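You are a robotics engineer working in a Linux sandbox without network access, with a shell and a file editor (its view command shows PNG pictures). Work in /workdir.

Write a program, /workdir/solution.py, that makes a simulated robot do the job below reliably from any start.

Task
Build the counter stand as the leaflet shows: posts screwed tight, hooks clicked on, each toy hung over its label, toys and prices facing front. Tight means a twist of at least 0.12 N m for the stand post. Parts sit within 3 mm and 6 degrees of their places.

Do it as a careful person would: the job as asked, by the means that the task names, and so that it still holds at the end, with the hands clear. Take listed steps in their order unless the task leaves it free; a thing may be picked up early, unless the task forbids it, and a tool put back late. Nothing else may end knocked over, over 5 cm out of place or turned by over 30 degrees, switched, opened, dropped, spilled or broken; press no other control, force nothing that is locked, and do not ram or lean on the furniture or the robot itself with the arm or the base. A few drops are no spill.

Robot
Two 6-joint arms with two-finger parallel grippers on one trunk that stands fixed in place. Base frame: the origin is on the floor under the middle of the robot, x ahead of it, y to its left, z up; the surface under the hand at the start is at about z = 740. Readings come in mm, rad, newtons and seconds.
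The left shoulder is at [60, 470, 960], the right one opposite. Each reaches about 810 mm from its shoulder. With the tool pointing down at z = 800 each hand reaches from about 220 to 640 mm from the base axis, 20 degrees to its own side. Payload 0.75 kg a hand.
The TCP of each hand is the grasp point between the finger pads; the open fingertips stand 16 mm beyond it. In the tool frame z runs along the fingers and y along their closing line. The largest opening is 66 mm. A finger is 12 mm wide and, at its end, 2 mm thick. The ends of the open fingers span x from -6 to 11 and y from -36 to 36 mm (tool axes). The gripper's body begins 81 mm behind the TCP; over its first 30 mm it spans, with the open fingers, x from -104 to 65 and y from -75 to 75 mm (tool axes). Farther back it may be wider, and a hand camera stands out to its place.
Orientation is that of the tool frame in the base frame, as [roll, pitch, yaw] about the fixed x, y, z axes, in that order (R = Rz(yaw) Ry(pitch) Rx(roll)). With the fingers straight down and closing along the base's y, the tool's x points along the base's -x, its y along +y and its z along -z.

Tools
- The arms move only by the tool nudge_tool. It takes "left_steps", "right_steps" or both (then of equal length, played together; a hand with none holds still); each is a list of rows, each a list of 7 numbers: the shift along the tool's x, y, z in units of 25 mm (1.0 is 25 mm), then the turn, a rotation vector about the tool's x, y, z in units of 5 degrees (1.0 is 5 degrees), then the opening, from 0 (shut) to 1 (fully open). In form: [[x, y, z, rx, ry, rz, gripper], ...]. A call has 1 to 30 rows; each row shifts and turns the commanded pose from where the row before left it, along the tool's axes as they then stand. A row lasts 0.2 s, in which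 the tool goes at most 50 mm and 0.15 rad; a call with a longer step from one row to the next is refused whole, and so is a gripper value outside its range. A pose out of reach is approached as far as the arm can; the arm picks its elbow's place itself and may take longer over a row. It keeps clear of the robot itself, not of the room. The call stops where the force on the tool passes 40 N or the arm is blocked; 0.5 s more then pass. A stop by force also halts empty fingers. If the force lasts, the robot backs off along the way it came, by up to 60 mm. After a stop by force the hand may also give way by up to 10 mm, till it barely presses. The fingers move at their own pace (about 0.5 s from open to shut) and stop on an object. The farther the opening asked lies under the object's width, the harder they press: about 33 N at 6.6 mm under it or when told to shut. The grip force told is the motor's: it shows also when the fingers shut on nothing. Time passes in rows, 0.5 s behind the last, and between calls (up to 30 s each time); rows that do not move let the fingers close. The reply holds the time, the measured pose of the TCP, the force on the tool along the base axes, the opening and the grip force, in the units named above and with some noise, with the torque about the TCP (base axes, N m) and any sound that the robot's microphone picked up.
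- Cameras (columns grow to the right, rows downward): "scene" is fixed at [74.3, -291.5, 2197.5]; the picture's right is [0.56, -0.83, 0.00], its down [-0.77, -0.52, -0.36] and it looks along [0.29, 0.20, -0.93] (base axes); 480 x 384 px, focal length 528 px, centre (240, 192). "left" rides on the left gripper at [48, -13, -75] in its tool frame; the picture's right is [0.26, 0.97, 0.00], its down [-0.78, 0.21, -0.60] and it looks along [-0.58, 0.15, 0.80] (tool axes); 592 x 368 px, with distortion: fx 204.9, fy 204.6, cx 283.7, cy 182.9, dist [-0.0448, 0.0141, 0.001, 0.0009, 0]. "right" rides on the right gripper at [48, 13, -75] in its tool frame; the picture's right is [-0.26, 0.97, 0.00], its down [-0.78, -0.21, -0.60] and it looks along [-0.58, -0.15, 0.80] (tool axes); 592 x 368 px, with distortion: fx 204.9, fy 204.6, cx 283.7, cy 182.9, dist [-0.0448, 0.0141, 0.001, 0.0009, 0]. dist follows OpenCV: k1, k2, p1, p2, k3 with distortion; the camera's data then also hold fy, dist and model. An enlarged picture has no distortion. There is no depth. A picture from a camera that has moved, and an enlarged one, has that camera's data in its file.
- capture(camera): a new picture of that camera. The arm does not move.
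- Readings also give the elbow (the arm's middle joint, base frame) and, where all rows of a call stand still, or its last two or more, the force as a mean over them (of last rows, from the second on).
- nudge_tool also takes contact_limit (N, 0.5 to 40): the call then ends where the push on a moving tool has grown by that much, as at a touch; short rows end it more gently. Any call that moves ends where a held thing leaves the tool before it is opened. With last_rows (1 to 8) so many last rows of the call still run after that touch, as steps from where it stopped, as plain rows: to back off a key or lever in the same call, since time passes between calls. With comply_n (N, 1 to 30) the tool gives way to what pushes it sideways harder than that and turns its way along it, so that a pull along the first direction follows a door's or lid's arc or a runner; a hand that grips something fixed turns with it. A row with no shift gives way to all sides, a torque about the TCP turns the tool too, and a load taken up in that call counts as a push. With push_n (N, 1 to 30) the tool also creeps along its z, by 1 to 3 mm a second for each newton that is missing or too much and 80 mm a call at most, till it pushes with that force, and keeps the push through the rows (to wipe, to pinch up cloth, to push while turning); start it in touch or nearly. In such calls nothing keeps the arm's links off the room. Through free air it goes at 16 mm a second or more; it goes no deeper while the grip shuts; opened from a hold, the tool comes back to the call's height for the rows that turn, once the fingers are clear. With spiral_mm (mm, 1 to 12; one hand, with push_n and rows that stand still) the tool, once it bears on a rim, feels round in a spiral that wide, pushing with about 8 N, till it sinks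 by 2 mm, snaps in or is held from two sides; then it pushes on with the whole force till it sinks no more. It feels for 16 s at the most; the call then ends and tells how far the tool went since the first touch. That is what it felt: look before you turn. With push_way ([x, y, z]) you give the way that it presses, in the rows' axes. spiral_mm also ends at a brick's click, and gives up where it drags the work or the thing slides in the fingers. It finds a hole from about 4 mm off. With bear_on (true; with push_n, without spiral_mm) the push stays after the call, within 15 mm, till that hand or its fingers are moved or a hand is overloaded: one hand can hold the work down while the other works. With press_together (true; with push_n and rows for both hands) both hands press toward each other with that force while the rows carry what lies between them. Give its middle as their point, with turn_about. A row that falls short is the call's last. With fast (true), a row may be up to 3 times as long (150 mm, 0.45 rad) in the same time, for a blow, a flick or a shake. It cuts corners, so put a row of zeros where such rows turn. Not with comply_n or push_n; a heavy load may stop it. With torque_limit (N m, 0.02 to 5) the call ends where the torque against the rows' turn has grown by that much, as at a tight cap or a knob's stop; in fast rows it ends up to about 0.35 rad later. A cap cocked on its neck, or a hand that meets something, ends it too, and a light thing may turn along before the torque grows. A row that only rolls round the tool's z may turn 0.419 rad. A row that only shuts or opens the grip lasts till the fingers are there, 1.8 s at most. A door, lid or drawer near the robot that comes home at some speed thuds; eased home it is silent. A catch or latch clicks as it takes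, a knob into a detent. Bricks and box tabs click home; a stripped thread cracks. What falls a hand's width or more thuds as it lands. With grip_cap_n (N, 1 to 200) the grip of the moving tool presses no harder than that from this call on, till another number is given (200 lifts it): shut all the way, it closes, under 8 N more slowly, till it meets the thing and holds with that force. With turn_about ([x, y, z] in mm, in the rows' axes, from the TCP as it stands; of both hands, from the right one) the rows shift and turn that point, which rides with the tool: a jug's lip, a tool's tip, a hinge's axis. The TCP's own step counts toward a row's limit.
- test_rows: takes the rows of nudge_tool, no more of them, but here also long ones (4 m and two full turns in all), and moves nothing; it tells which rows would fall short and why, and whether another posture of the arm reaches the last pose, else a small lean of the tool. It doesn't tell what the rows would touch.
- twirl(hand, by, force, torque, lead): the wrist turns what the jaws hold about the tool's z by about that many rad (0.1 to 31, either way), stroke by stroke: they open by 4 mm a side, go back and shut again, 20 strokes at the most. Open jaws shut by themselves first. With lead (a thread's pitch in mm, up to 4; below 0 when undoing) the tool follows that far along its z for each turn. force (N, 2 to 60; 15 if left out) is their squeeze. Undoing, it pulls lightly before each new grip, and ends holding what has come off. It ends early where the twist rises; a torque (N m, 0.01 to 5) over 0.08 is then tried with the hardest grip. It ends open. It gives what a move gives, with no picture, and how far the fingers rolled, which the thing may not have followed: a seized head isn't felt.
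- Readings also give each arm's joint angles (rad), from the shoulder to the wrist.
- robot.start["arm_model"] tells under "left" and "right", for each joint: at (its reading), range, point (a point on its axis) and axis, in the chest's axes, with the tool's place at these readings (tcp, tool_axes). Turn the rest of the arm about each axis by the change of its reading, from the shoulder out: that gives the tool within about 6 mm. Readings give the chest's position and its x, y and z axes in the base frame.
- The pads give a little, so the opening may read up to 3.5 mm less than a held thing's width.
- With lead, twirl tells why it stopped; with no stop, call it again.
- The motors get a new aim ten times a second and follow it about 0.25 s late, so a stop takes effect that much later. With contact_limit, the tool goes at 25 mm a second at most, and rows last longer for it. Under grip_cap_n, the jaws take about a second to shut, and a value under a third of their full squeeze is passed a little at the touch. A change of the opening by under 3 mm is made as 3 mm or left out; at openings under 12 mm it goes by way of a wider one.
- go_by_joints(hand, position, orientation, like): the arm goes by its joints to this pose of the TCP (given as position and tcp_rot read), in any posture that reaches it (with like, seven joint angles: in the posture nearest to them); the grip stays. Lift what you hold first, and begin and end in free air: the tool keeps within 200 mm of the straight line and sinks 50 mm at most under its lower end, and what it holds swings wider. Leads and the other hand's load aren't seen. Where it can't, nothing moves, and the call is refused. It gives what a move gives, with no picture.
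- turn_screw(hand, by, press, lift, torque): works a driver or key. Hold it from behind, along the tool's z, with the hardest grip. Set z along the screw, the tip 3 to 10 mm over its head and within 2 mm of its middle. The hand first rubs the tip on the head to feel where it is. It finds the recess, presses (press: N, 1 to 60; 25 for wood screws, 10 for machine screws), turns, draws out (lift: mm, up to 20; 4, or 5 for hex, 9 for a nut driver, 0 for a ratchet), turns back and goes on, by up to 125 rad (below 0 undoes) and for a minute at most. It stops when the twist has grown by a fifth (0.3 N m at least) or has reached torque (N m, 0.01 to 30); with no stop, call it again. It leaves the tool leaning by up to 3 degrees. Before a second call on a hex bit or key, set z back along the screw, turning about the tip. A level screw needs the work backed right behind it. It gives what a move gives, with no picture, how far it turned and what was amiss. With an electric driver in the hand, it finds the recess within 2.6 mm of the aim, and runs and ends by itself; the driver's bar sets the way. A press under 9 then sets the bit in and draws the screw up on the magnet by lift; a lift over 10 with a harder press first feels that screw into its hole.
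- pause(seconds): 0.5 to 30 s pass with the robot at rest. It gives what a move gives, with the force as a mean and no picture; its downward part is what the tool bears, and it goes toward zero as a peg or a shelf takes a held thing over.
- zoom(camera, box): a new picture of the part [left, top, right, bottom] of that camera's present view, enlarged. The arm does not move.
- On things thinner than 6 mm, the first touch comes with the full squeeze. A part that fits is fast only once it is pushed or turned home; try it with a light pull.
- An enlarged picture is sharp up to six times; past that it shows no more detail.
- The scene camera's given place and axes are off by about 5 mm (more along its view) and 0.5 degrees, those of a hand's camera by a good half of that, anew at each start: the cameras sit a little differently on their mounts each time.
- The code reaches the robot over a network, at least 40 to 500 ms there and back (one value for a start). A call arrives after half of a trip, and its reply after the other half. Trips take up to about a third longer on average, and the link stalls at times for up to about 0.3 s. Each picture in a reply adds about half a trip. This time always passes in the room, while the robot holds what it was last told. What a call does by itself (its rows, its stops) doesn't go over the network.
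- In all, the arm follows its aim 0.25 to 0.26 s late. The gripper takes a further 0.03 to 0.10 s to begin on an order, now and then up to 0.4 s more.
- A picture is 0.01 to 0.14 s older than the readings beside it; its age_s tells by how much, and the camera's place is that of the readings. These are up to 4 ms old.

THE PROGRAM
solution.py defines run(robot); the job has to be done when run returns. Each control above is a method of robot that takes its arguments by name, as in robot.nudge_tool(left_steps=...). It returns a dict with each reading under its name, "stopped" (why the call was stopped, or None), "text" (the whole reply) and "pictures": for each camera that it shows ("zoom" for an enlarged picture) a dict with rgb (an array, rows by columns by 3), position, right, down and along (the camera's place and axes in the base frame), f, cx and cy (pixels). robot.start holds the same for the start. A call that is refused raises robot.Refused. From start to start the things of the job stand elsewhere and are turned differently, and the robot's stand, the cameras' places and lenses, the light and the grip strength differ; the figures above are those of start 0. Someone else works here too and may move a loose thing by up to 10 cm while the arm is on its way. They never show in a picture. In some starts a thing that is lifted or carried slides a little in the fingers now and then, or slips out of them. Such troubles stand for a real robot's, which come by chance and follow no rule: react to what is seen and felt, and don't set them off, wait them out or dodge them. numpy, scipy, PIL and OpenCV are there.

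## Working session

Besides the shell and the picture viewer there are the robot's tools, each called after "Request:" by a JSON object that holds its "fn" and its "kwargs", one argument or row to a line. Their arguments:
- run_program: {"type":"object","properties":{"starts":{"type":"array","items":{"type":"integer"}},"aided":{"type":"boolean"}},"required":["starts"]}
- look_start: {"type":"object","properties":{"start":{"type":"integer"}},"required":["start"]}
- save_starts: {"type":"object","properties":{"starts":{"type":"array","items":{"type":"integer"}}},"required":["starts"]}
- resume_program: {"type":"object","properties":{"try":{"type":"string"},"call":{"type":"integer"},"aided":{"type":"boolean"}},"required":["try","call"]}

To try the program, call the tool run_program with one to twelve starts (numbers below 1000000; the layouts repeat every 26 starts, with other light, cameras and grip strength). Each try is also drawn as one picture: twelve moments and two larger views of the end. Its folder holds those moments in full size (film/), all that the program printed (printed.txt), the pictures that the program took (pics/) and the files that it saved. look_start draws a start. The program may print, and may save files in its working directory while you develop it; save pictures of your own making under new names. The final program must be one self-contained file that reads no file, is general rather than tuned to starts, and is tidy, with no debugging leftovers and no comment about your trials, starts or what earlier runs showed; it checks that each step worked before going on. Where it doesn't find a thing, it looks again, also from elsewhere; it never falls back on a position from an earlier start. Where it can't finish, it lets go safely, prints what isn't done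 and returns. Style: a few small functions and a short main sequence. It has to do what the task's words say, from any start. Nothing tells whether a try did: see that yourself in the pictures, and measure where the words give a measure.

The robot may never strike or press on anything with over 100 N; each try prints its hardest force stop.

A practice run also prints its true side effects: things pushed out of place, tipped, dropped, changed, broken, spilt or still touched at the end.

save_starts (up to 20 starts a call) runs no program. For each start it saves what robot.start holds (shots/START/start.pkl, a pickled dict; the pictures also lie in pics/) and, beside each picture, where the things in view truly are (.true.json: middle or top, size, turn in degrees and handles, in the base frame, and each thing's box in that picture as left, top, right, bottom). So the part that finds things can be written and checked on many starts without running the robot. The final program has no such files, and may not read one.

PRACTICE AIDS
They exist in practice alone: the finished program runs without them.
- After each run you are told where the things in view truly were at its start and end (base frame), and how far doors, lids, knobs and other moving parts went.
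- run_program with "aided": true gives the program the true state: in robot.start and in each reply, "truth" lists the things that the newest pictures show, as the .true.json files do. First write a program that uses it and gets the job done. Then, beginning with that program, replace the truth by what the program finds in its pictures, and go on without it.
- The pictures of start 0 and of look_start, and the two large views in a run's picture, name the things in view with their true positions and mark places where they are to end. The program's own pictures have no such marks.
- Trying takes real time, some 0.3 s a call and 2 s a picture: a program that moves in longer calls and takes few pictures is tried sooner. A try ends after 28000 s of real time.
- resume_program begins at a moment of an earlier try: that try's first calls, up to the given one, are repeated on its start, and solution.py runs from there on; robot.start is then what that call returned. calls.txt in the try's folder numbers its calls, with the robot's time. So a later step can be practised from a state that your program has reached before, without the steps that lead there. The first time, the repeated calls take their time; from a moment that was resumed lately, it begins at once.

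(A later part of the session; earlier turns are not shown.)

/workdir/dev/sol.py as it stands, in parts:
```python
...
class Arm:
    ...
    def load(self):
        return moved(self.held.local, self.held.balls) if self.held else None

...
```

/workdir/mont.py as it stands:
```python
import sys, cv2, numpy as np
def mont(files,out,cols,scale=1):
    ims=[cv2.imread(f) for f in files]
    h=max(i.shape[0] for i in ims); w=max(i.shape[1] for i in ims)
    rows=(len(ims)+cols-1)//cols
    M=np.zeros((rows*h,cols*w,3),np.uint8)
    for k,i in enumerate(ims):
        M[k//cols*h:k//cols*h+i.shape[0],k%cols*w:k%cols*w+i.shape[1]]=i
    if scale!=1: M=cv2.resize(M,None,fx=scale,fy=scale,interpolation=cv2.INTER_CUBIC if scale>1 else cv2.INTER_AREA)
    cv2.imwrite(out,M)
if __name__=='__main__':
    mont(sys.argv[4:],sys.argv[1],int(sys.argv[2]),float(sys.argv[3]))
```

Request:
{"fn": "run_program", "kwargs": {
  "starts": [26,27,28,29,30,31,32,33,34,35,36,37]
}}

```text
start 26: the program ran to its end; ended at 26 s after 25 calls; force stops 0; side effects: none; picture: runs/028_start26/film.png
truly, at the start (base frame, mm): stand base middle [593.0, 144.0, 752.0], turned -90.0 degrees; hook bar middle [435.0, 34.0, 765.0], turned -102.0 degrees; yellow toy card middle [371.0, 299.0, 755.0], turned 34.0 degrees; blue toy card middle [445.0, 556.0, 751.0], turned -176.0 degrees; green toy card middle [764.0, 490.0, 751.0], turned 148.0 degrees; pink toy card middle [390.0, 428.0, 757.0], turned 88.0 degrees; price ticket holder middle [372.0, -354.0, 753.0], turned 169.0 degrees; price ticket holder middle [331.0, -237.0, 753.0], turned -173.0 degrees; price ticket holder middle [416.0, -282.0, 753.0], turned 46.0 degrees; price ticket holder middle [381.0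, -197.0, 753.0], turned 174.0 degrees; header sign middle [292.0, 53.0, 770.0], turned -91.0 degrees; stand post middle [585.0, 463.0, 864.0], turned -90.0 degrees; stand post middle [585.0, 387.0, 864.0], turned -90.0 degrees; display hook middle [547.0, -106.0, 750.0], turned -152.0 degrees; display hook middle [573.0, -206.0, 782.0], turned -88.0 degrees; display hook middle [574.0, -252.0, 782.0], turned -88.0 degrees
truly, at the end (base frame, mm): stand base middle [593.0, 144.0, 752.0], turned -90.0 degrees; hook bar middle [435.0, 34.0, 765.0], turned -102.0 degrees; yellow toy card middle [371.0, 299.0, 755.0], turned 34.0 degrees; blue toy card middle [445.0, 556.0, 751.0], turned -176.0 degrees; green toy card middle [764.0, 490.0, 751.0], turned 148.0 degrees; pink toy card middle [390.0, 428.0, 757.0], turned 88.0 degrees; price ticket holder middle [372.0, -354.0, 753.0], turned 169.0 degrees; price ticket holder middle [331.0, -237.0, 753.0], turned -173.0 degrees; price ticket holder middle [416.0, -282.0, 753.0], turned 46.0 degrees; price ticket holder middle [381.0, -197.0, 753.0], turned 174.0 degrees; header sign middle [292.0, 53.0, 770.0], turned -91.0 degrees; stand post middle [585.0, 463.0, 864.0], turned -90.0 degrees; stand post middle [585.0, 387.0, 864.0], turned -90.0 degrees; display hook middle [547.0, -106.0, 750.0], turned -152.0 degrees; display hook middle [573.0, -206.0, 782.0], turned -88.0 degrees; display hook middle [574.0, -252.0, 782.0], turned -88.0 degrees

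start 27: the program ran to its end; ended at 22 s after 24 calls; force stops 0; side effects: none; picture: runs/028_start27/film.png
truly, at the start (base frame, mm): stand base middle [542.0, 37.0, 752.0], turned -80.0 degrees; hook bar middle [412.0, 102.0, 765.0], turned -91.0 degrees; yellow toy card middle [520.0, 385.0, 755.0], turned -119.0 degrees; blue toy card middle [464.0, 498.0, 758.0], turned 43.0 degrees; green toy card middle [575.0, 271.0, 751.0], turned -83.0 degrees; pink toy card middle [326.0, 353.0, 751.0], turned 88.0 degrees; price ticket holder middle [627.0, -431.0, 753.0], turned -99.0 degrees; price ticket holder middle [507.0, -310.0, 753.0], turned 109.0 degrees; price ticket holder middle [432.0, -378.0, 753.0], turned 175.0 degrees; price ticket holder middle [414.0, -224.0, 753.0], turned -153.0 degrees; header sign middle [355.0, -18.0, 770.0], turned -90.0 degrees; stand post middle [686.0, 418.0, 864.0], turned -84.0 degrees; stand post middle [694.0, 342.0, 864.0], turned -84.0 degrees; display hook middle [606.0, -216.0, 782.0], turned -90.0 degrees; display hook middle [606.0, -262.0, 782.0], turned -90.0 degrees; display hook middle [606.0, -308.0, 782.0], turned -90.0 degrees
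truly, at the end (base frame, mm): stand base middle [542.0, 37.0, 752.0], turned -80.0 degrees; hook bar middle [412.0, 102.0, 765.0], turned -91.0 degrees; yellow toy card middle [520.0, 385.0, 755.0], turned -119.0 degrees; blue toy card middle [464.0, 498.0, 758.0], turned 43.0 degrees; green toy card middle [575.0, 271.0, 751.0], turned -83.0 degrees; pink toy card middle [326.0, 353.0, 751.0], turned 88.0 degrees; price ticket holder middle [627.0, -431.0, 753.0], turned -99.0 degrees; price ticket holder middle [507.0, -310.0, 753.0], turned 109.0 degrees; price ticket holder middle [432.0, -378.0, 753.0], turned 175.0 degrees; price ticket holder middle [414.0, -224.0, 753.0], turned -153.0 degrees; header sign middle [355.0, -18.0, 770.0], turned -90.0 degrees; stand post middle [686.0, 418.0, 864.0], turned -84.0 degrees; stand post middle [694.0, 342.0, 864.0], turned -84.0 degrees; display hook middle [606.0, -216.0, 782.0], turned -90.0 degrees; display hook middle [606.0, -262.0, 782.0], turned -90.0 degrees; display hook middle [606.0, -308.0, 782.0], turned -90.0 degrees

start 28: the program ran to its end; ended at 25 s after 24 calls; force stops 0; side effects: none; picture: runs/028_start28/film.png
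truly, at the start (base frame, mm): stand base middle [506.0, 27.0, 752.0], turned -100.0 degrees; hook bar middle [647.0, -58.0, 765.0], turned 90.0 degrees; yellow toy card middle [500.0, 290.0, 751.0], turned 120.0 degrees; blue toy card middle [706.0, 357.0, 751.0], turned -124.0 degrees; green toy card middle [668.0, 438.0, 751.0], turned -154.0 degrees; pink toy card middle [292.0, 450.0, 751.0], turned 145.0 degrees; price ticket holder middle [553.0, -407.0, 753.0], turned 2.0 degrees; price ticket holder middle [339.0, -171.0, 753.0], turned -11.0 degrees; price ticket holder middle [409.0, -341.0, 753.0], turned -115.0 degrees; price ticket holder middle [465.0, -315.0, 753.0], turned 90.0 degrees; header sign middle [335.0, 98.0, 770.0], turned 78.0 degrees; stand post middle [536.0, 447.0, 864.0], turned -106.0 degrees; stand post middle [515.0, 374.0, 864.0], turned -106.0 degrees; display hook middle [536.0, -225.0, 769.0], turned -89.0 degrees; display hook middle [556.0, -262.0, 782.0], turned -90.0 degrees; display hook middle [556.0, -308.0, 782.0], turned -90.0 degrees
truly, at the end (base frame, mm): stand base middle [506.0, 27.0, 752.0], turned -100.0 degrees; hook bar middle [647.0, -58.0, 765.0], turned 90.0 degrees; yellow toy card middle [500.0, 290.0, 751.0], turned 120.0 degrees; blue toy card middle [706.0, 357.0, 751.0], turned -124.0 degrees; green toy card middle [668.0, 438.0, 751.0], turned -154.0 degrees; pink toy card middle [292.0, 450.0, 751.0], turned 145.0 degrees; price ticket holder middle [553.0, -407.0, 753.0], turned 2.0 degrees; price ticket holder middle [339.0, -171.0, 753.0], turned -11.0 degrees; price ticket holder middle [409.0, -341.0, 753.0], turned -115.0 degrees; price ticket holder middle [465.0, -315.0, 753.0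], turned 90.0 degrees; header sign middle [335.0, 98.0, 770.0], turned 78.0 degrees; stand post middle [536.0, 447.0, 864.0], turned -106.0 degrees; stand post middle [515.0, 374.0, 864.0], turned -106.0 degrees; display hook middle [536.0, -225.0, 769.0], turned -89.0 degrees; display hook middle [556.0, -262.0, 782.0], turned -90.0 degrees; display hook middle [556.0, -308.0, 782.0], turned -90.0 degrees

start 29: the program ran to its end; ended at 30 s after 25 calls; force stops 0; side effects: none; picture: runs/028_start29/film.png
truly, at the start (base frame, mm): stand base middle [465.0, 136.0, 752.0], turned -91.0 degrees; hook bar middle [359.0, 88.0, 765.0], turned -90.0 degrees; yellow toy card middle [256.0, 591.0, 751.0], turned 138.0 degrees; blue toy card middle [416.0, 537.0, 751.0], turned 5.0 degrees; green toy card middle [716.0, 150.0, 751.0], turned 2.0 degrees; pink toy card middle [681.0, 249.0, 752.0], turned 34.0 degrees; price ticket holder middle [335.0, -316.0, 753.0], turned -76.0 degrees; price ticket holder middle [458.0, -401.0, 753.0], turned -1.0 degrees; price ticket holder middle [277.0, -339.0, 753.0], turned 132.0 degrees; price ticket holder middle [492.0, -108.0, 753.0], turned -97.0 degrees; header sign middle [302.0, -56.0, 770.0], turned 93.0 degrees; stand post middle [570.0, 479.0, 864.0], turned -101.0 degrees; stand post middle [555.0, 405.0, 864.0], turned -101.0 degrees; display hook middle [502.0, -177.0, 782.0], turned -90.0 degrees; display hook middle [503.0, -223.0, 782.0], turned -90.0 degrees; display hook middle [503.0, -269.0, 782.0], turned -90.0 degrees
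truly, at the end (base frame, mm): stand base middle [465.0, 136.0, 752.0], turned -91.0 degrees; hook bar middle [359.0, 88.0, 765.0], turned -90.0 degrees; yellow toy card middle [256.0, 591.0, 751.0], turned 138.0 degrees; blue toy card middle [416.0, 537.0, 751.0], turned 5.0 degrees; green toy card middle [716.0, 150.0, 751.0], turned 2.0 degrees; pink toy card middle [681.0, 249.0, 752.0], turned 34.0 degrees; price ticket holder middle [335.0, -316.0, 753.0], turned -76.0 degrees; price ticket holder middle [458.0, -401.0, 753.0], turned -1.0 degrees; price ticket holder middle [277.0, -339.0, 753.0], turned 132.0 degrees; price ticket holder middle [492.0, -108.0, 753.0], turned -97.0 degrees; header sign middle [302.0, -56.0, 770.0], turned 93.0 degrees; stand post middle [570.0, 479.0, 864.0], turned -101.0 degrees; stand post middle [555.0, 405.0, 864.0], turned -101.0 degrees; display hook middle [502.0, -177.0, 782.0], turned -90.0 degrees; display hook middle [503.0, -223.0, 782.0], turned -90.0 degrees; display hook middle [503.0, -269.0, 782.0], turned -90.0 degrees

start 30: the program ran to its end; ended at 31 s after 25 calls; force stops 0; side effects: none; picture: runs/028_start30/film.png
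truly, at the start (base frame, mm): stand base middle [490.0, -7.0, 752.0], turned -100.0 degrees; hook bar middle [326.0, -54.0, 765.0], turned -90.0 degrees; yellow toy card middle [559.0, 502.0, 751.0], turned 169.0 degrees; blue toy card middle [444.0, 488.0, 751.0], turned 174.0 degrees; green toy card middle [700.0, 289.0, 751.0], turned -99.0 degrees; pink toy card middle [309.0, 528.0, 751.0], turned 42.0 degrees; price ticket holder middle [224.0, 23.0, 753.0], turned 97.0 degrees; price ticket holder middle [315.0, -485.0, 753.0], turned -156.0 degrees; price ticket holder middle [347.0, -405.0, 753.0], turned 25.0 degrees; price ticket holder middle [285.0, -290.0, 753.0], turned -158.0 degrees; header sign middle [276.0, -28.0, 770.0], turned -89.0 degrees; stand post middle [498.0, 325.0, 864.0], turned -73.0 degrees; stand post middle [520.0, 253.0, 864.0], turned -73.0 degrees; display hook middle [497.0, -318.0, 782.0], turned -76.0 degrees; display hook middle [509.0, -362.0, 782.0], turned -76.0 degrees; display hook middle [520.0, -407.0, 782.0], turned -76.0 degrees
truly, at the end (base frame, mm): stand base middle [490.0, -7.0, 752.0], turned -100.0 degrees; hook bar middle [326.0, -54.0, 765.0], turned -90.0 degrees; yellow toy card middle [559.0, 502.0, 751.0], turned 169.0 degrees; blue toy card middle [444.0, 488.0, 751.0], turned 174.0 degrees; green toy card middle [700.0, 289.0, 751.0], turned -99.0 degrees; pink toy card middle [309.0, 528.0, 751.0], turned 42.0 degrees; price ticket holder middle [224.0, 23.0, 753.0], turned 97.0 degrees; price ticket holder middle [315.0, -485.0, 753.0], turned -156.0 degrees; price ticket holder middle [347.0, -405.0, 753.0], turned 25.0 degrees; price ticket holder middle [285.0, -290.0, 753.0], turned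 -158.0 degrees; header sign middle [276.0, -28.0, 770.0], turned -89.0 degrees; stand post middle [498.0, 325.0, 864.0], turned -73.0 degrees; stand post middle [520.0, 253.0, 864.0], turned -73.0 degrees; display hook middle [497.0, -318.0, 782.0], turned -76.0 degrees; display hook middle [509.0, -362.0, 782.0], turned -76.0 degrees; display hook middle [520.0, -407.0, 782.0], turned -76.0 degrees

start 31: the program ran to its end; ended at 27 s after 24 calls; force stops 0; side effects: none; picture: runs/028_start31/film.png
truly, at the start (base frame, mm): stand base middle [525.0, 50.0, 752.0], turned -90.0 degrees; hook bar middle [410.0, 50.0, 765.0], turned -90.0 degrees; yellow toy card middle [592.0, 489.0, 751.0], turned -10.0 degrees; blue toy card middle [269.0, 470.0, 751.0], turned 88.0 degrees; green toy card middle [666.0, 324.0, 751.0], turned 69.0 degrees; pink toy card middle [458.0, 490.0, 755.0], turned -112.0 degrees; price ticket holder middle [285.0, -294.0, 753.0], turned -50.0 degrees; price ticket holder middle [463.0, -347.0, 753.0], turned -50.0 degrees; price ticket holder middle [454.0, -262.0, 753.0], turned 33.0 degrees; header sign middle [322.0, 50.0, 770.0], turned -90.0 degrees; stand post middle [585.0, 413.0, 864.0], turned -90.0 degrees; stand post middle [585.0, 337.0, 864.0], turned -90.0 degrees; display hook middle [587.0, -162.0, 750.0], turned 164.0 degrees; display hook middle [556.0, -262.0, 782.0], turned -90.0 degrees; display hook middle [556.0, -308.0, 782.0], turned -90.0 degrees; display hook middle [560.0, -442.0, 762.0], turned 89.0 degrees
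truly, at the end (base frame, mm): stand base middle [525.0, 50.0, 752.0], turned -90.0 degrees; hook bar middle [410.0, 50.0, 765.0], turned -90.0 degrees; yellow toy card middle [592.0, 489.0, 751.0], turned -10.0 degrees; blue toy card middle [269.0, 470.0, 751.0], turned 88.0 degrees; green toy card middle [666.0, 324.0, 751.0], turned 69.0 degrees; pink toy card middle [458.0, 490.0, 755.0], turned -112.0 degrees; price ticket holder middle [285.0, -294.0, 753.0], turned -50.0 degrees; price ticket holder middle [454.0, -262.0, 753.0], turned 33.0 degrees; price ticket holder middle [274.0, -98.0, 753.0], turned -94.0 degrees; header sign middle [322.0, 50.0, 770.0], turned -90.0 degrees; stand post middle [585.0, 413.0, 864.0], turned -90.0 degrees; stand post middle [585.0, 337.0, 864.0], turned -90.0 degrees; display hook middle [587.0, -162.0, 750.0], turned 164.0 degrees; display hook middle [556.0, -262.0, 782.0], turned -90.0 degrees; display hook middle [556.0, -308.0, 782.0], turned -90.0 degrees; display hook middle [560.0, -442.0, 762.0], turned 89.0 degrees

start 32: the program ran to its end; ended at 24 s after 25 calls; force stops 0; side effects: none; picture: runs/028_start32/film.png
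truly, at the start (base frame, mm): stand base middle [525.0, 50.0, 752.0], turned -90.0 degrees; hook bar middle [413.0, 42.0, 765.0], turned -91.0 degrees; yellow toy card middle [478.0, 576.0, 751.0], turned -65.0 degrees; blue toy card middle [713.0, 204.0, 751.0], turned -3.0 degrees; green toy card middle [303.0, 307.0, 754.0], turned -58.0 degrees; pink toy card middle [503.0, 432.0, 751.0], turned -144.0 degrees; price ticket holder middle [458.0, -408.0, 753.0], turned 38.0 degrees; price ticket holder middle [329.0, -414.0, 753.0], turned 89.0 degrees; price ticket holder middle [333.0, -194.0, 753.0], turned 16.0 degrees; price ticket holder middle [335.0, -113.0, 753.0], turned -117.0 degrees; header sign middle [278.0, 42.0, 770.0], turned 92.0 degrees; stand post middle [621.0, 397.0, 864.0], turned -93.0 degrees; stand post middle [618.0, 321.0, 864.0], turned -93.0 degrees; display hook middle [655.0, -156.0, 762.0], turned -125.0 degrees; display hook middle [609.0, -233.0, 782.0], turned -118.0 degrees; display hook middle [588.0, -274.0, 782.0], turned -118.0 degrees
truly, at the end (base frame, mm): stand base middle [525.0, 50.0, 752.0], turned -90.0 degrees; hook bar middle [413.0, 42.0, 765.0], turned -91.0 degrees; yellow toy card middle [478.0, 576.0, 751.0], turned -65.0 degrees; blue toy card middle [713.0, 204.0, 751.0], turned -3.0 degrees; green toy card middle [303.0, 307.0, 754.0], turned -58.0 degrees; pink toy card middle [503.0, 432.0, 751.0], turned -144.0 degrees; price ticket holder middle [458.0, -408.0, 753.0], turned 38.0 degrees; price ticket holder middle [329.0, -414.0, 753.0], turned 89.0 degrees; price ticket holder middle [333.0, -194.0, 753.0], turned 16.0 degrees; price ticket holder middle [335.0, -113.0, 753.0], turned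 -117.0 degrees; header sign middle [278.0, 42.0, 770.0], turned 92.0 degrees; stand post middle [621.0, 397.0, 864.0], turned -93.0 degrees; stand post middle [618.0, 321.0, 864.0], turned -93.0 degrees; display hook middle [655.0, -156.0, 762.0], turned -125.0 degrees; display hook middle [609.0, -233.0, 782.0], turned -118.0 degrees; display hook middle [588.0, -274.0, 782.0], turned -118.0 degrees

start 33: the program ran to its end; ended at 25 s after 25 calls; force stops 0; side effects: none; picture: runs/028_start33/film.png
truly, at the start (base frame, mm): stand base middle [475.0, 60.0, 752.0], turned -90.0 degrees; hook bar middle [371.0, -46.0, 765.0], turned 88.0 degrees; yellow toy card middle [687.0, 131.0, 751.0], turned -165.0 degrees; blue toy card middle [642.0, 87.0, 752.0], turned 106.0 degrees; green toy card middle [454.0, 361.0, 751.0], turned 93.0 degrees; pink toy card middle [664.0, 363.0, 751.0], turned 135.0 degrees; price ticket holder middle [332.0, -284.0, 753.0], turned -108.0 degrees; price ticket holder middle [423.0, -469.0, 753.0], turned -61.0 degrees; price ticket holder middle [592.0, -273.0, 753.0], turned 85.0 degrees; price ticket holder middle [376.0, -323.0, 753.0], turned 92.0 degrees; header sign middle [265.0, 25.0, 770.0], turned -86.0 degrees; stand post middle [535.0, 413.0, 864.0], turned -90.0 degrees; stand post middle [535.0, 337.0, 864.0], turned -90.0 degrees; display hook middle [469.0, -243.0, 782.0], turned -76.0 degrees; display hook middle [480.0, -288.0, 782.0], turned -76.0 degrees; display hook middle [491.0, -333.0, 782.0], turned -76.0 degrees
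truly, at the end (base frame, mm): stand base middle [475.0, 60.0, 752.0], turned -90.0 degrees; hook bar middle [371.0, -46.0, 765.0], turned 88.0 degrees; yellow toy card middle [687.0, 131.0, 751.0], turned -165.0 degrees; blue toy card middle [642.0, 87.0, 752.0], turned 106.0 degrees; green toy card middle [454.0, 361.0, 751.0], turned 93.0 degrees; pink toy card middle [664.0, 363.0, 751.0], turned 135.0 degrees; price ticket holder middle [332.0, -284.0, 753.0], turned -108.0 degrees; price ticket holder middle [423.0, -469.0, 753.0], turned -61.0 degrees; price ticket holder middle [592.0, -273.0, 753.0], turned 85.0 degrees; price ticket holder middle [376.0, -323.0, 753.0], turned 92.0 degrees; header sign middle [265.0, 25.0, 770.0], turned -86.0 degrees; stand post middle [535.0, 413.0, 864.0], turned -90.0 degrees; stand post middle [535.0, 337.0, 864.0], turned -90.0 degrees; display hook middle [469.0, -243.0, 782.0], turned -76.0 degrees; display hook middle [480.0, -288.0, 782.0], turned -76.0 degrees; display hook middle [491.0, -333.0, 782.0], turned -76.0 degrees

start 34: the program ran to its end; ended at 23 s after 25 calls; force stops 0; side effects: none; picture: runs/028_start34/film.png
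truly, at the start (base frame, mm): stand base middle [546.0, 38.0, 752.0], turned -96.0 degrees; hook bar middle [421.0, 69.0, 765.0], turned -93.0 degrees; yellow toy card middle [407.0, 473.0, 800.0], turned 45.0 degrees; blue toy card middle [754.0, 346.0, 751.0], turned -171.0 degrees; green toy card middle [627.0, 489.0, 751.0], turned 169.0 degrees; pink toy card middle [275.0, 181.0, 751.0], turned -175.0 degrees; price ticket holder middle [352.0, -198.0, 753.0], turned 176.0 degrees; price ticket holder middle [436.0, -184.0, 753.0], turned -95.0 degrees; price ticket holder middle [423.0, -321.0, 753.0], turned 43.0 degrees; price ticket holder middle [368.0, -442.0, 753.0], turned -164.0 degrees; header sign middle [351.0, 64.0, 770.0], turned -87.0 degrees; stand post middle [609.0, 358.0, 864.0], turned -87.0 degrees; stand post middle [613.0, 282.0, 864.0], turned -87.0 degrees; display hook middle [576.0, -204.0, 782.0], turned -90.0 degrees; display hook middle [576.0, -250.0, 782.0], turned -90.0 degrees; display hook middle [576.0, -296.0, 782.0], turned -90.0 degrees
truly, at the end (base frame, mm): stand base middle [546.0, 38.0, 752.0], turned -96.0 degrees; hook bar middle [421.0, 69.0, 765.0], turned -93.0 degrees; yellow toy card middle [407.0, 473.0, 800.0], turned 45.0 degrees; blue toy card middle [754.0, 346.0, 751.0], turned -171.0 degrees; green toy card middle [627.0, 489.0, 751.0], turned 169.0 degrees; pink toy card middle [275.0, 181.0, 751.0], turned -175.0 degrees; price ticket holder middle [352.0, -198.0, 753.0], turned 176.0 degrees; price ticket holder middle [436.0, -184.0, 753.0], turned -95.0 degrees; price ticket holder middle [423.0, -321.0, 753.0], turned 43.0 degrees; price ticket holder middle [368.0, -442.0, 753.0],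 turned -164.0 degrees; header sign middle [351.0, 64.0, 770.0], turned -87.0 degrees; stand post middle [609.0, 358.0, 864.0], turned -87.0 degrees; stand post middle [613.0, 282.0, 864.0], turned -87.0 degrees; display hook middle [576.0, -204.0, 782.0], turned -90.0 degrees; display hook middle [576.0, -250.0, 782.0], turned -90.0 degrees; display hook middle [576.0, -296.0, 782.0], turned -90.0 degrees

start 35: the program ran to its end; ended at 22 s after 25 calls; force stops 0; side effects: none; picture: runs/028_start35/film.png
truly, at the start (base frame, mm): stand base middle [522.0, 50.0, 752.0], turned -89.0 degrees; hook bar middle [410.0, 50.0, 765.0], turned -90.0 degrees; yellow toy card middle [355.0, 254.0, 754.0], turned -63.0 degrees; blue toy card middle [582.0, 369.0, 751.0], turned 117.0 degrees; green toy card middle [279.0, 280.0, 758.0], turned 103.0 degrees; pink toy card middle [369.0, 559.0, 751.0], turned -16.0 degrees; price ticket holder middle [652.0, -329.0, 753.0], turned 177.0 degrees; price ticket holder middle [308.0, -421.0, 753.0], turned -13.0 degrees; price ticket holder middle [475.0, -440.0, 753.0], turned 22.0 degrees; price ticket holder middle [383.0, -329.0, 753.0], turned -68.0 degrees; header sign middle [325.0, -44.0, 770.0], turned -97.0 degrees; stand post middle [697.0, 342.0, 864.0], turned -67.0 degrees; stand post middle [727.0, 272.0, 864.0], turned -67.0 degrees; display hook middle [519.0, -207.0, 782.0], turned -77.0 degrees; display hook middle [530.0, -251.0, 782.0], turned -77.0 degrees; display hook middle [540.0, -296.0, 782.0], turned -77.0 degrees
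truly, at the end (base frame, mm): stand base middle [522.0, 50.0, 752.0], turned -89.0 degrees; hook bar middle [410.0, 50.0, 765.0], turned -90.0 degrees; yellow toy card middle [355.0, 254.0, 754.0], turned -63.0 degrees; blue toy card middle [582.0, 369.0, 751.0], turned 117.0 degrees; green toy card middle [279.0, 280.0, 758.0], turned 103.0 degrees; pink toy card middle [369.0, 559.0, 751.0], turned -16.0 degrees; price ticket holder middle [652.0, -329.0, 753.0], turned 177.0 degrees; price ticket holder middle [308.0, -421.0, 753.0], turned -13.0 degrees; price ticket holder middle [475.0, -440.0, 753.0], turned 22.0 degrees; price ticket holder middle [383.0, -329.0, 753.0], turned -68.0 degrees; header sign middle [325.0, -44.0, 770.0], turned -97.0 degrees; stand post middle [697.0, 342.0, 864.0], turned -67.0 degrees; stand post middle [727.0, 272.0, 864.0], turned -67.0 degrees; display hook middle [519.0, -207.0, 782.0], turned -77.0 degrees; display hook middle [530.0, -251.0, 782.0], turned -77.0 degrees; display hook middle [540.0, -296.0, 782.0], turned -77.0 degrees

start 36: the program ran to its end; ended at 23 s after 25 calls; force stops 0; side effects: none; picture: runs/028_start36/film.png
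truly, at the start (base frame, mm): stand base middle [516.0, 35.0, 752.0], turned -87.0 degrees; hook bar middle [410.0, 50.0, 765.0], turned -90.0 degrees; yellow toy card middle [556.0, 314.0, 751.0], turned -174.0 degrees; blue toy card middle [327.0, 393.0, 757.0], turned 48.0 degrees; green toy card middle [309.0, 219.0, 751.0], turned -74.0 degrees; pink toy card middle [510.0, 476.0, 751.0], turned -171.0 degrees; price ticket holder middle [404.0, -424.0, 753.0], turned -71.0 degrees; price ticket holder middle [485.0, -242.0, 753.0], turned -83.0 degrees; price ticket holder middle [664.0, -140.0, 753.0], turned -124.0 degrees; price ticket holder middle [387.0, -201.0, 753.0], turned -3.0 degrees; header sign middle [308.0, -14.0, 770.0], turned -84.0 degrees; stand post middle [653.0, 439.0, 864.0], turned -79.0 degrees; stand post middle [668.0, 364.0, 864.0], turned -79.0 degrees; display hook middle [556.0, -216.0, 782.0], turned -90.0 degrees; display hook middle [556.0, -262.0, 782.0], turned -90.0 degrees; display hook middle [556.0, -308.0, 782.0], turned -90.0 degrees
truly, at the end (base frame, mm): stand base middle [516.0, 35.0, 752.0], turned -87.0 degrees; hook bar middle [410.0, 50.0, 765.0], turned -90.0 degrees; yellow toy card middle [556.0, 314.0, 751.0], turned -174.0 degrees; blue toy card middle [327.0, 393.0, 757.0], turned 48.0 degrees; green toy card middle [309.0, 219.0, 751.0], turned -74.0 degrees; pink toy card middle [510.0, 476.0, 751.0], turned -171.0 degrees; price ticket holder middle [404.0, -424.0, 753.0], turned -71.0 degrees; price ticket holder middle [485.0, -242.0, 753.0], turned -83.0 degrees; price ticket holder middle [664.0, -140.0, 753.0], turned -124.0 degrees; price ticket holder middle [387.0, -201.0, 753.0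], turned -3.0 degrees; header sign middle [308.0, -14.0, 770.0], turned -84.0 degrees; stand post middle [653.0, 439.0, 864.0], turned -79.0 degrees; stand post middle [668.0, 364.0, 864.0], turned -79.0 degrees; display hook middle [556.0, -216.0, 782.0], turned -90.0 degrees; display hook middle [556.0, -262.0, 782.0], turned -90.0 degrees; display hook middle [556.0, -308.0, 782.0], turned -90.0 degrees

start 37: the program ran to its end; ended at 25 s after 25 calls; force stops 0; side effects: none; picture: runs/028_start37/film.png
truly, at the start (base frame, mm): stand base middle [475.0, 100.0, 752.0], turned -90.0 degrees; hook bar middle [366.0, 72.0, 765.0], turned 90.0 degrees; yellow toy card middle [648.0, 201.0, 751.0], turned -7.0 degrees; blue toy card middle [435.0, 450.0, 751.0], turned -55.0 degrees; green toy card middle [486.0, 575.0, 751.0], turned -154.0 degrees; pink toy card middle [267.0, 568.0, 751.0], turned -63.0 degrees; price ticket holder middle [399.0, -429.0, 753.0], turned 118.0 degrees; price ticket holder middle [264.0, -131.0, 753.0], turned -86.0 degrees; price ticket holder middle [413.0, -337.0, 753.0], turned -2.0 degrees; price ticket holder middle [416.0, -231.0, 753.0], turned -166.0 degrees; header sign middle [304.0, 126.0, 770.0], turned -91.0 degrees; stand post middle [602.0, 472.0, 864.0], turned -111.0 degrees; stand post middle [574.0, 401.0, 864.0], turned -111.0 degrees; display hook middle [592.0, -154.0, 782.0], turned -96.0 degrees; display hook middle [587.0, -200.0, 782.0], turned -96.0 degrees; display hook middle [582.0, -246.0, 782.0], turned -96.0 degrees
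truly, at the end (base frame, mm): stand base middle [475.0, 100.0, 752.0], turned -90.0 degrees; hook bar middle [366.0, 72.0, 765.0], turned 90.0 degrees; yellow toy card middle [648.0, 201.0, 751.0], turned -7.0 degrees; blue toy card middle [435.0, 450.0, 751.0], turned -55.0 degrees; green toy card middle [486.0, 575.0, 751.0], turned -154.0 degrees; pink toy card middle [267.0, 568.0, 751.0], turned -63.0 degrees; price ticket holder middle [399.0, -429.0, 753.0], turned 118.0 degrees; price ticket holder middle [264.0, -131.0, 753.0], turned -86.0 degrees; price ticket holder middle [413.0, -337.0, 753.0], turned -2.0 degrees; price ticket holder middle [416.0, -231.0, 753.0], turned -166.0 degrees; header sign middle [304.0, 126.0, 770.0], turned -91.0 degrees; stand post middle [602.0, 472.0, 864.0], turned -111.0 degrees; stand post middle [574.0, 401.0, 864.0], turned -111.0 degrees; display hook middle [592.0, -154.0, 782.0], turned -96.0 degrees; display hook middle [587.0, -200.0, 782.0], turned -96.0 degrees; display hook middle [582.0, -246.0, 782.0], turned -96.0 degrees
```

```bash
cd /workdir; for d in runs/028_*; do echo -n "$d "; grep GRIP $d/log.txt | awk '{printf "%s ", $5}'; echo; done; python - <<'E'
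import cv2,glob,numpy as np
fs=sorted(glob.glob('/workdir/runs/028_*/ms.png'))
ims=[cv2.resize(cv2.imread(f)[130:,100:1400],None,fx=.4,fy=.4,interpolation=cv2.INTER_AREA) for f in fs]
cv2.imwrite('/workdir/tmp/a.png',np.vstack([np.hstack(ims[i:i+3]) for i in range(0,12,3)]))
E
```

```text
runs/028_start26 23.5 25.5 
runs/028_start27 25.8 25.6 
runs/028_start28 26.2 25.1 
runs/028_start29 25.7 25.5 
runs/028_start30 21.7 22.0 
runs/028_start31 21.1 20.2 
runs/028_start32 23.0 25.5 
runs/028_start33 25.8 24.3 
runs/028_start34 26.0 25.3 
runs/028_start35 22.5 25.2 
runs/028_start36 20.4 21.0 
runs/028_start37 24.1 25.9 
```

View /workdir/tmp/a.png

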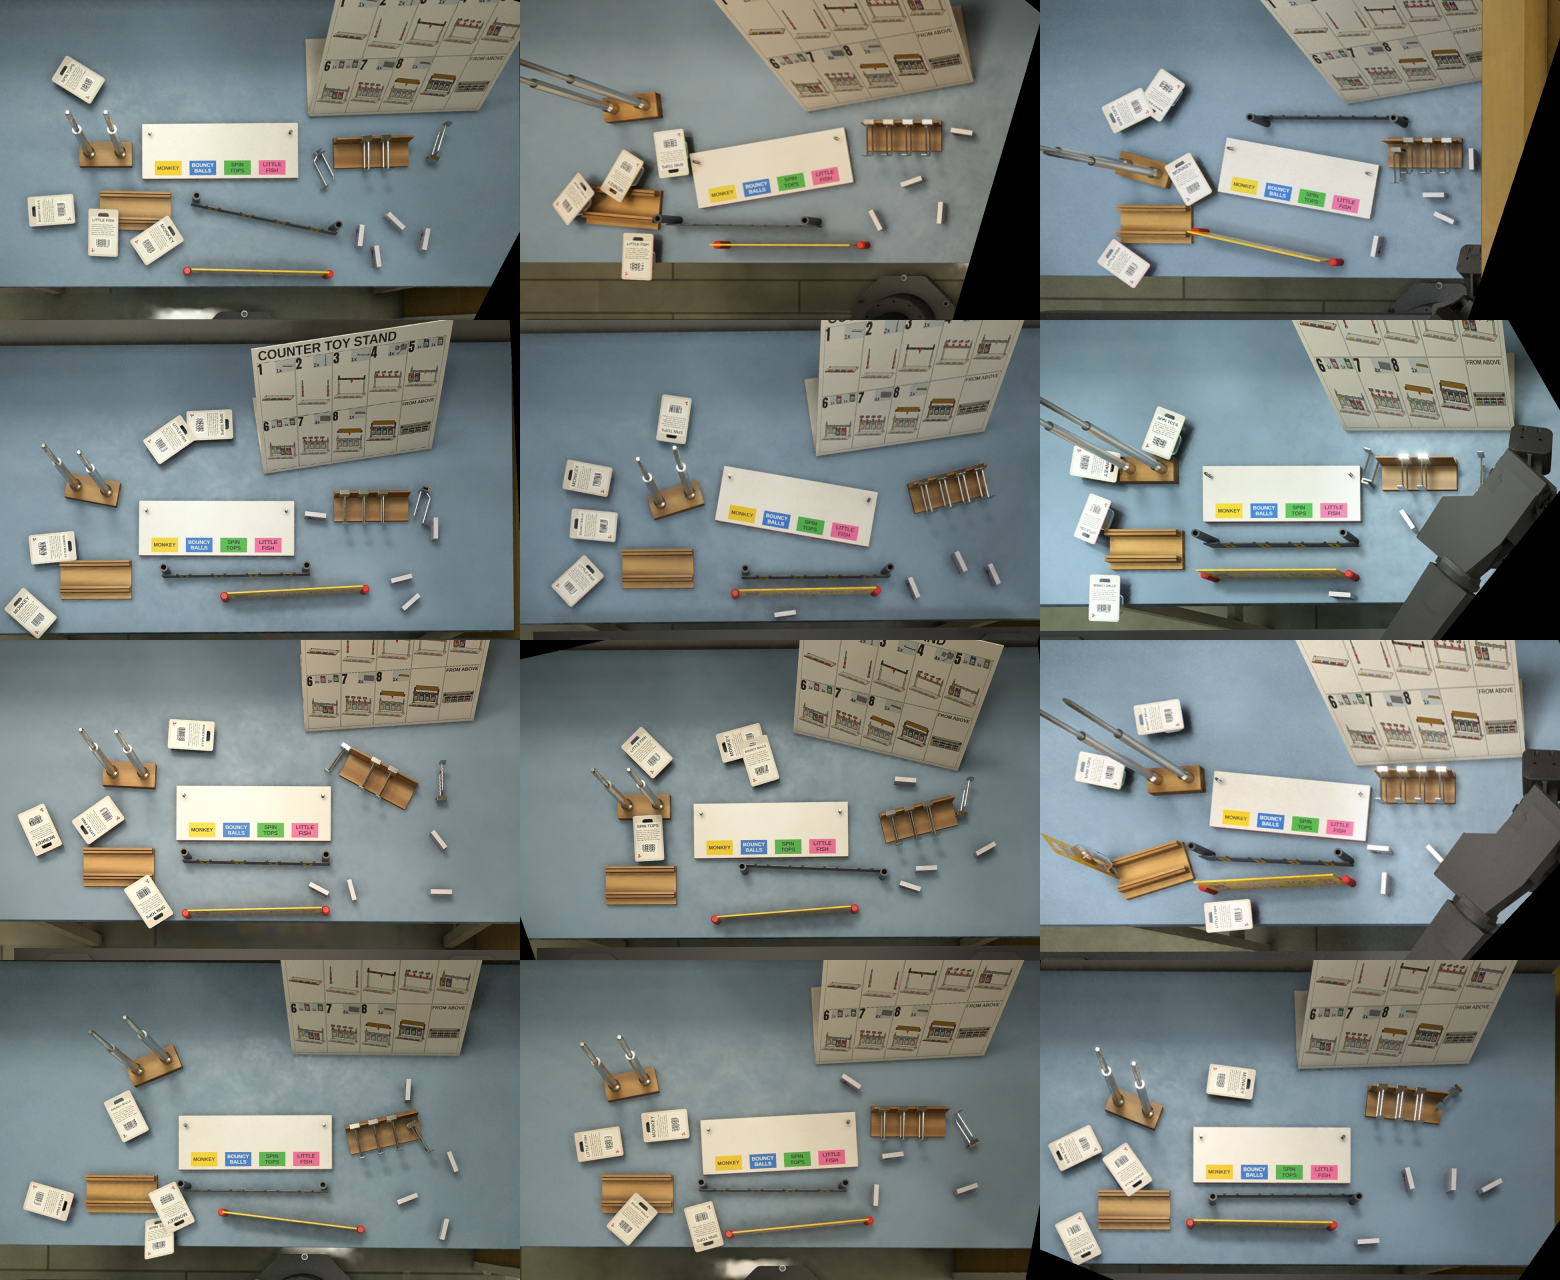

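```bash
cd /workdir && python mont.py tmp/a.png 4 0.8 $(for s in 2 28 25 20 14 27 23 24 16 38 39 9; do echo shots/$s/pics/000_scene.png; done); python - <<'E'
import cv2,numpy as np
a=cv2.imread('/workdir/runs/028_start29/ms.png')[100:560,680:1300]; b=cv2.imread('/workdir/runs/028_start37/ms.png')[0:460,680:1300]; c=cv2.imread('/workdir/runs/027_start25/ms.png')[0:460,800:1420]; d=cv2.imread('/workdir/runs/028_start26/ms.png')[0:460,830:1450]
cv2.imwrite('/workdir/tmp/b.png',np.vstack([np.hstack([a,b]),np.hstack([c,d])]))
E
```

```text
(no output)
```

View /workdir/tmp/a.png

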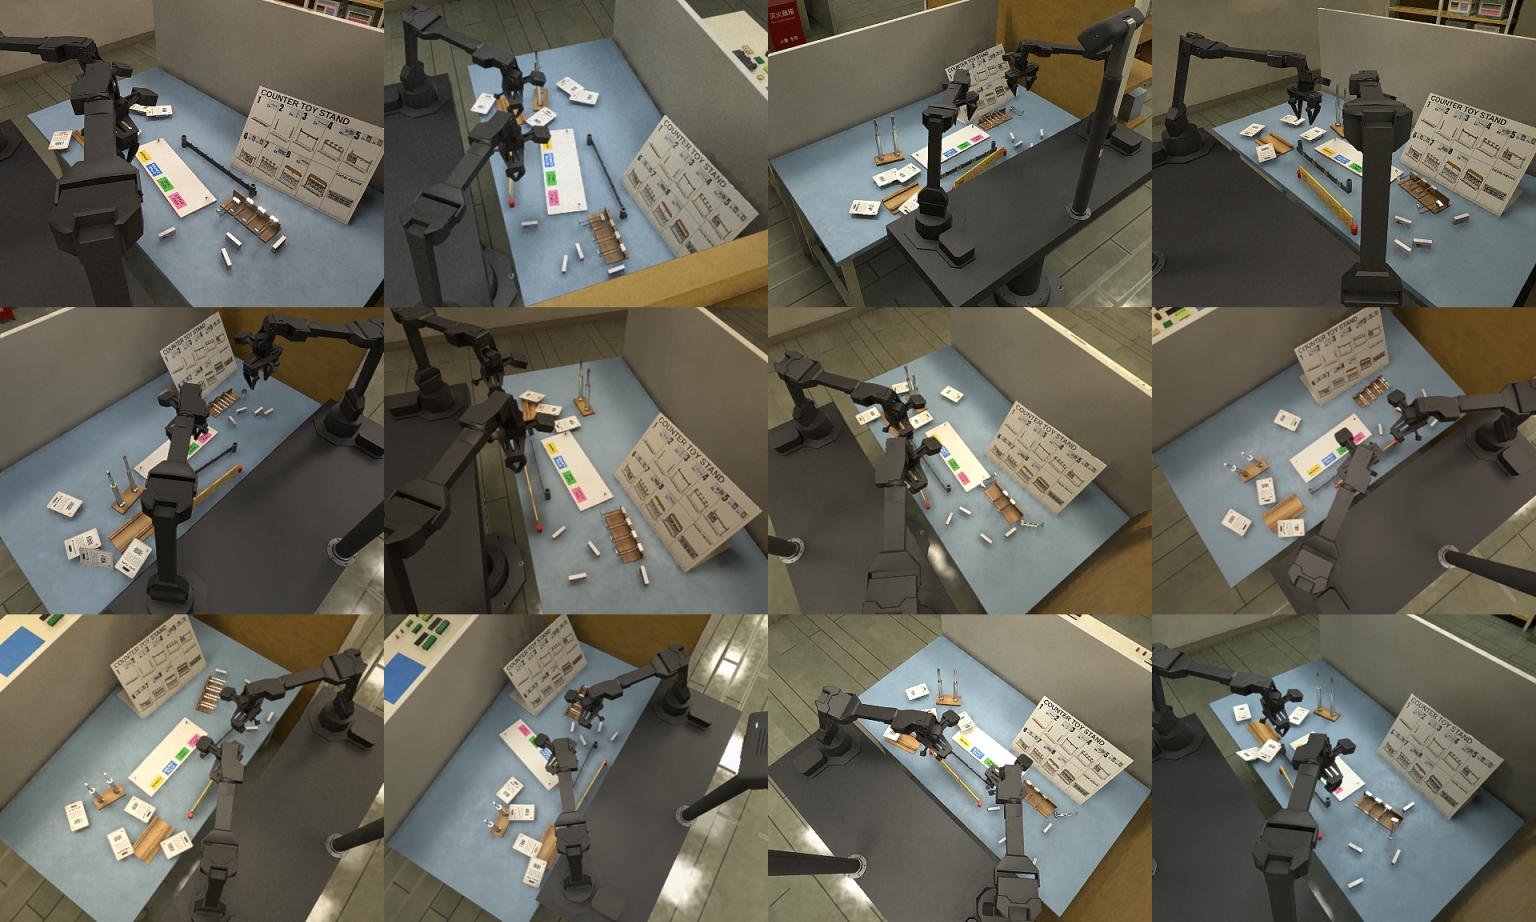

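View /workdir/tmp/b.png

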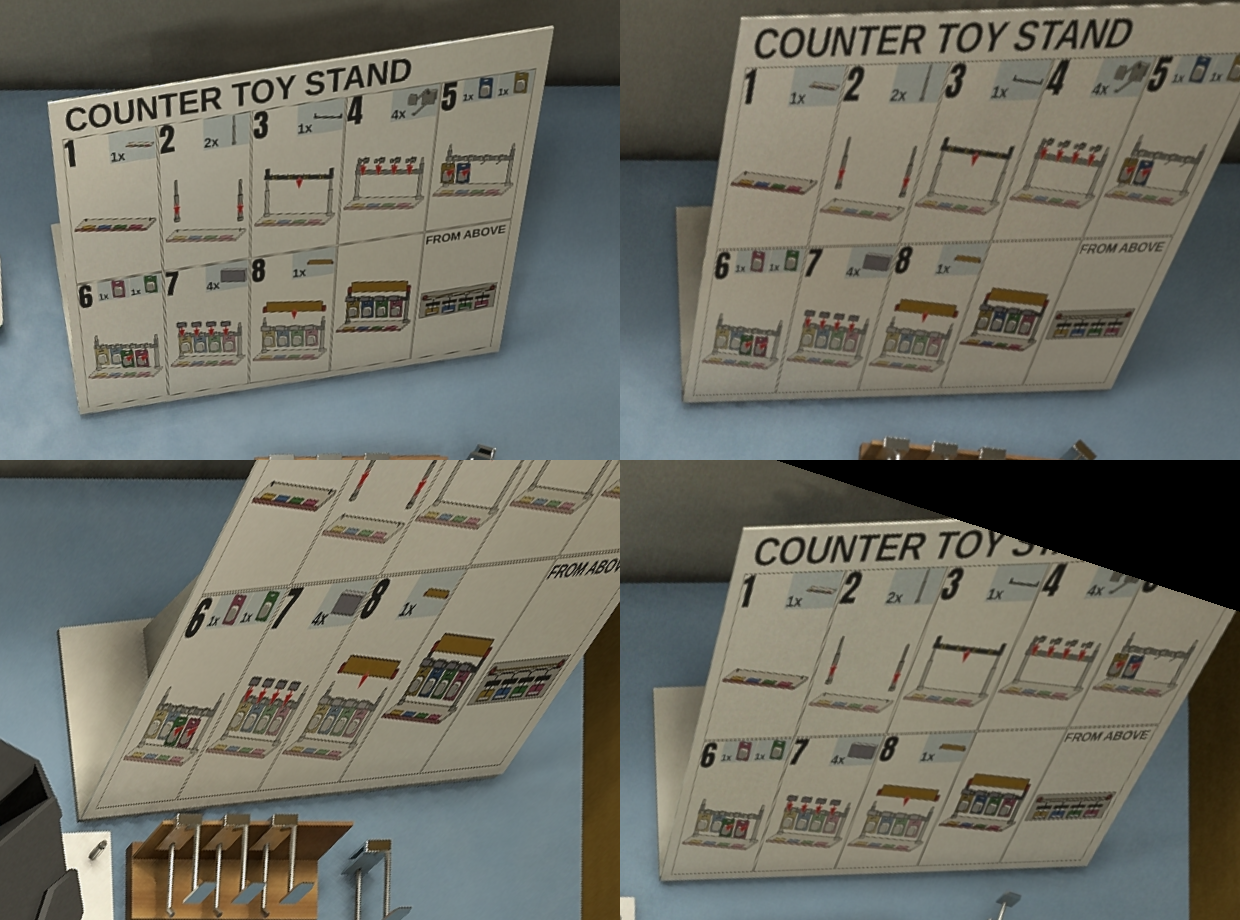

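```bash
cd /workdir && python mont.py tmp/a.png 3 1.1 $(for s in 16 38 24 25 17 28; do echo shots/$s/pics/000_scene.png; done); python - <<'E'
import cv2,numpy as np,pickle
# table edges per start from the raw scene picture
for s in range(40):
    p=pickle.load(open(f'/workdir/shots/{s}/start.pkl','rb'))['pictures']['scene']; im=p['rgb'].astype(float)
    m=((im[...,2]-im[...,0])/(im.sum(2)+30)>0.045).astype('u1'); m=cv2.morphologyEx(m,cv2.MORPH_OPEN,np.ones((3,3)))
    n,l,st,_=cv2.connectedComponentsWithStats(m); m=np.isin(l,[k for k in range(1,n) if st[k,4]>1500])
    v,u=np.nonzero(m); d=np.outer((u+.5-p['cx'])/p['f'],p['right'])+np.outer((v+.5-p['cy'])/p['f'],p['down'])+p['along']
    P=p['position']+d*((740-p['position'][2])/d[:,2:])
    print(s,s%26,np.percentile(P[:,0],[.05,99.95]).round(),np.percentile(P[:,1],[.05,99.95]).round(),end=' | ' if s%3<2 else '\n')
E
```

```text
0 0 [768. 975.] [-47. 787.] | 1 1 [ 311. 1027.] [-642.  748.] | 2 2 [261. 980.] [-15. 734.]Traceback (most recent call last):
  File "<stdin>", line 9, in <module>
    return _quantile_unchecked(
        a, q, axis, out, overwrite_input, method, keepdims, weights)
    return _ureduce(a,
                    func=_quantile_ureduce_func,
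    ...<5 lines>...
                    overwrite_input=overwrite_input,
                    method=method)
    r = func(a, **kwargs)
    result = _quantile(arr,
                       quantiles=q,
    ...<2 lines>...
                       out=out,
                       weights=wgt)
    slices_having_nans = np.isnan(arr[-1, ...])
                                  ~~~^^^^^^^^^
IndexError: index -1 is out of bounds for axis 0 with size 0
```

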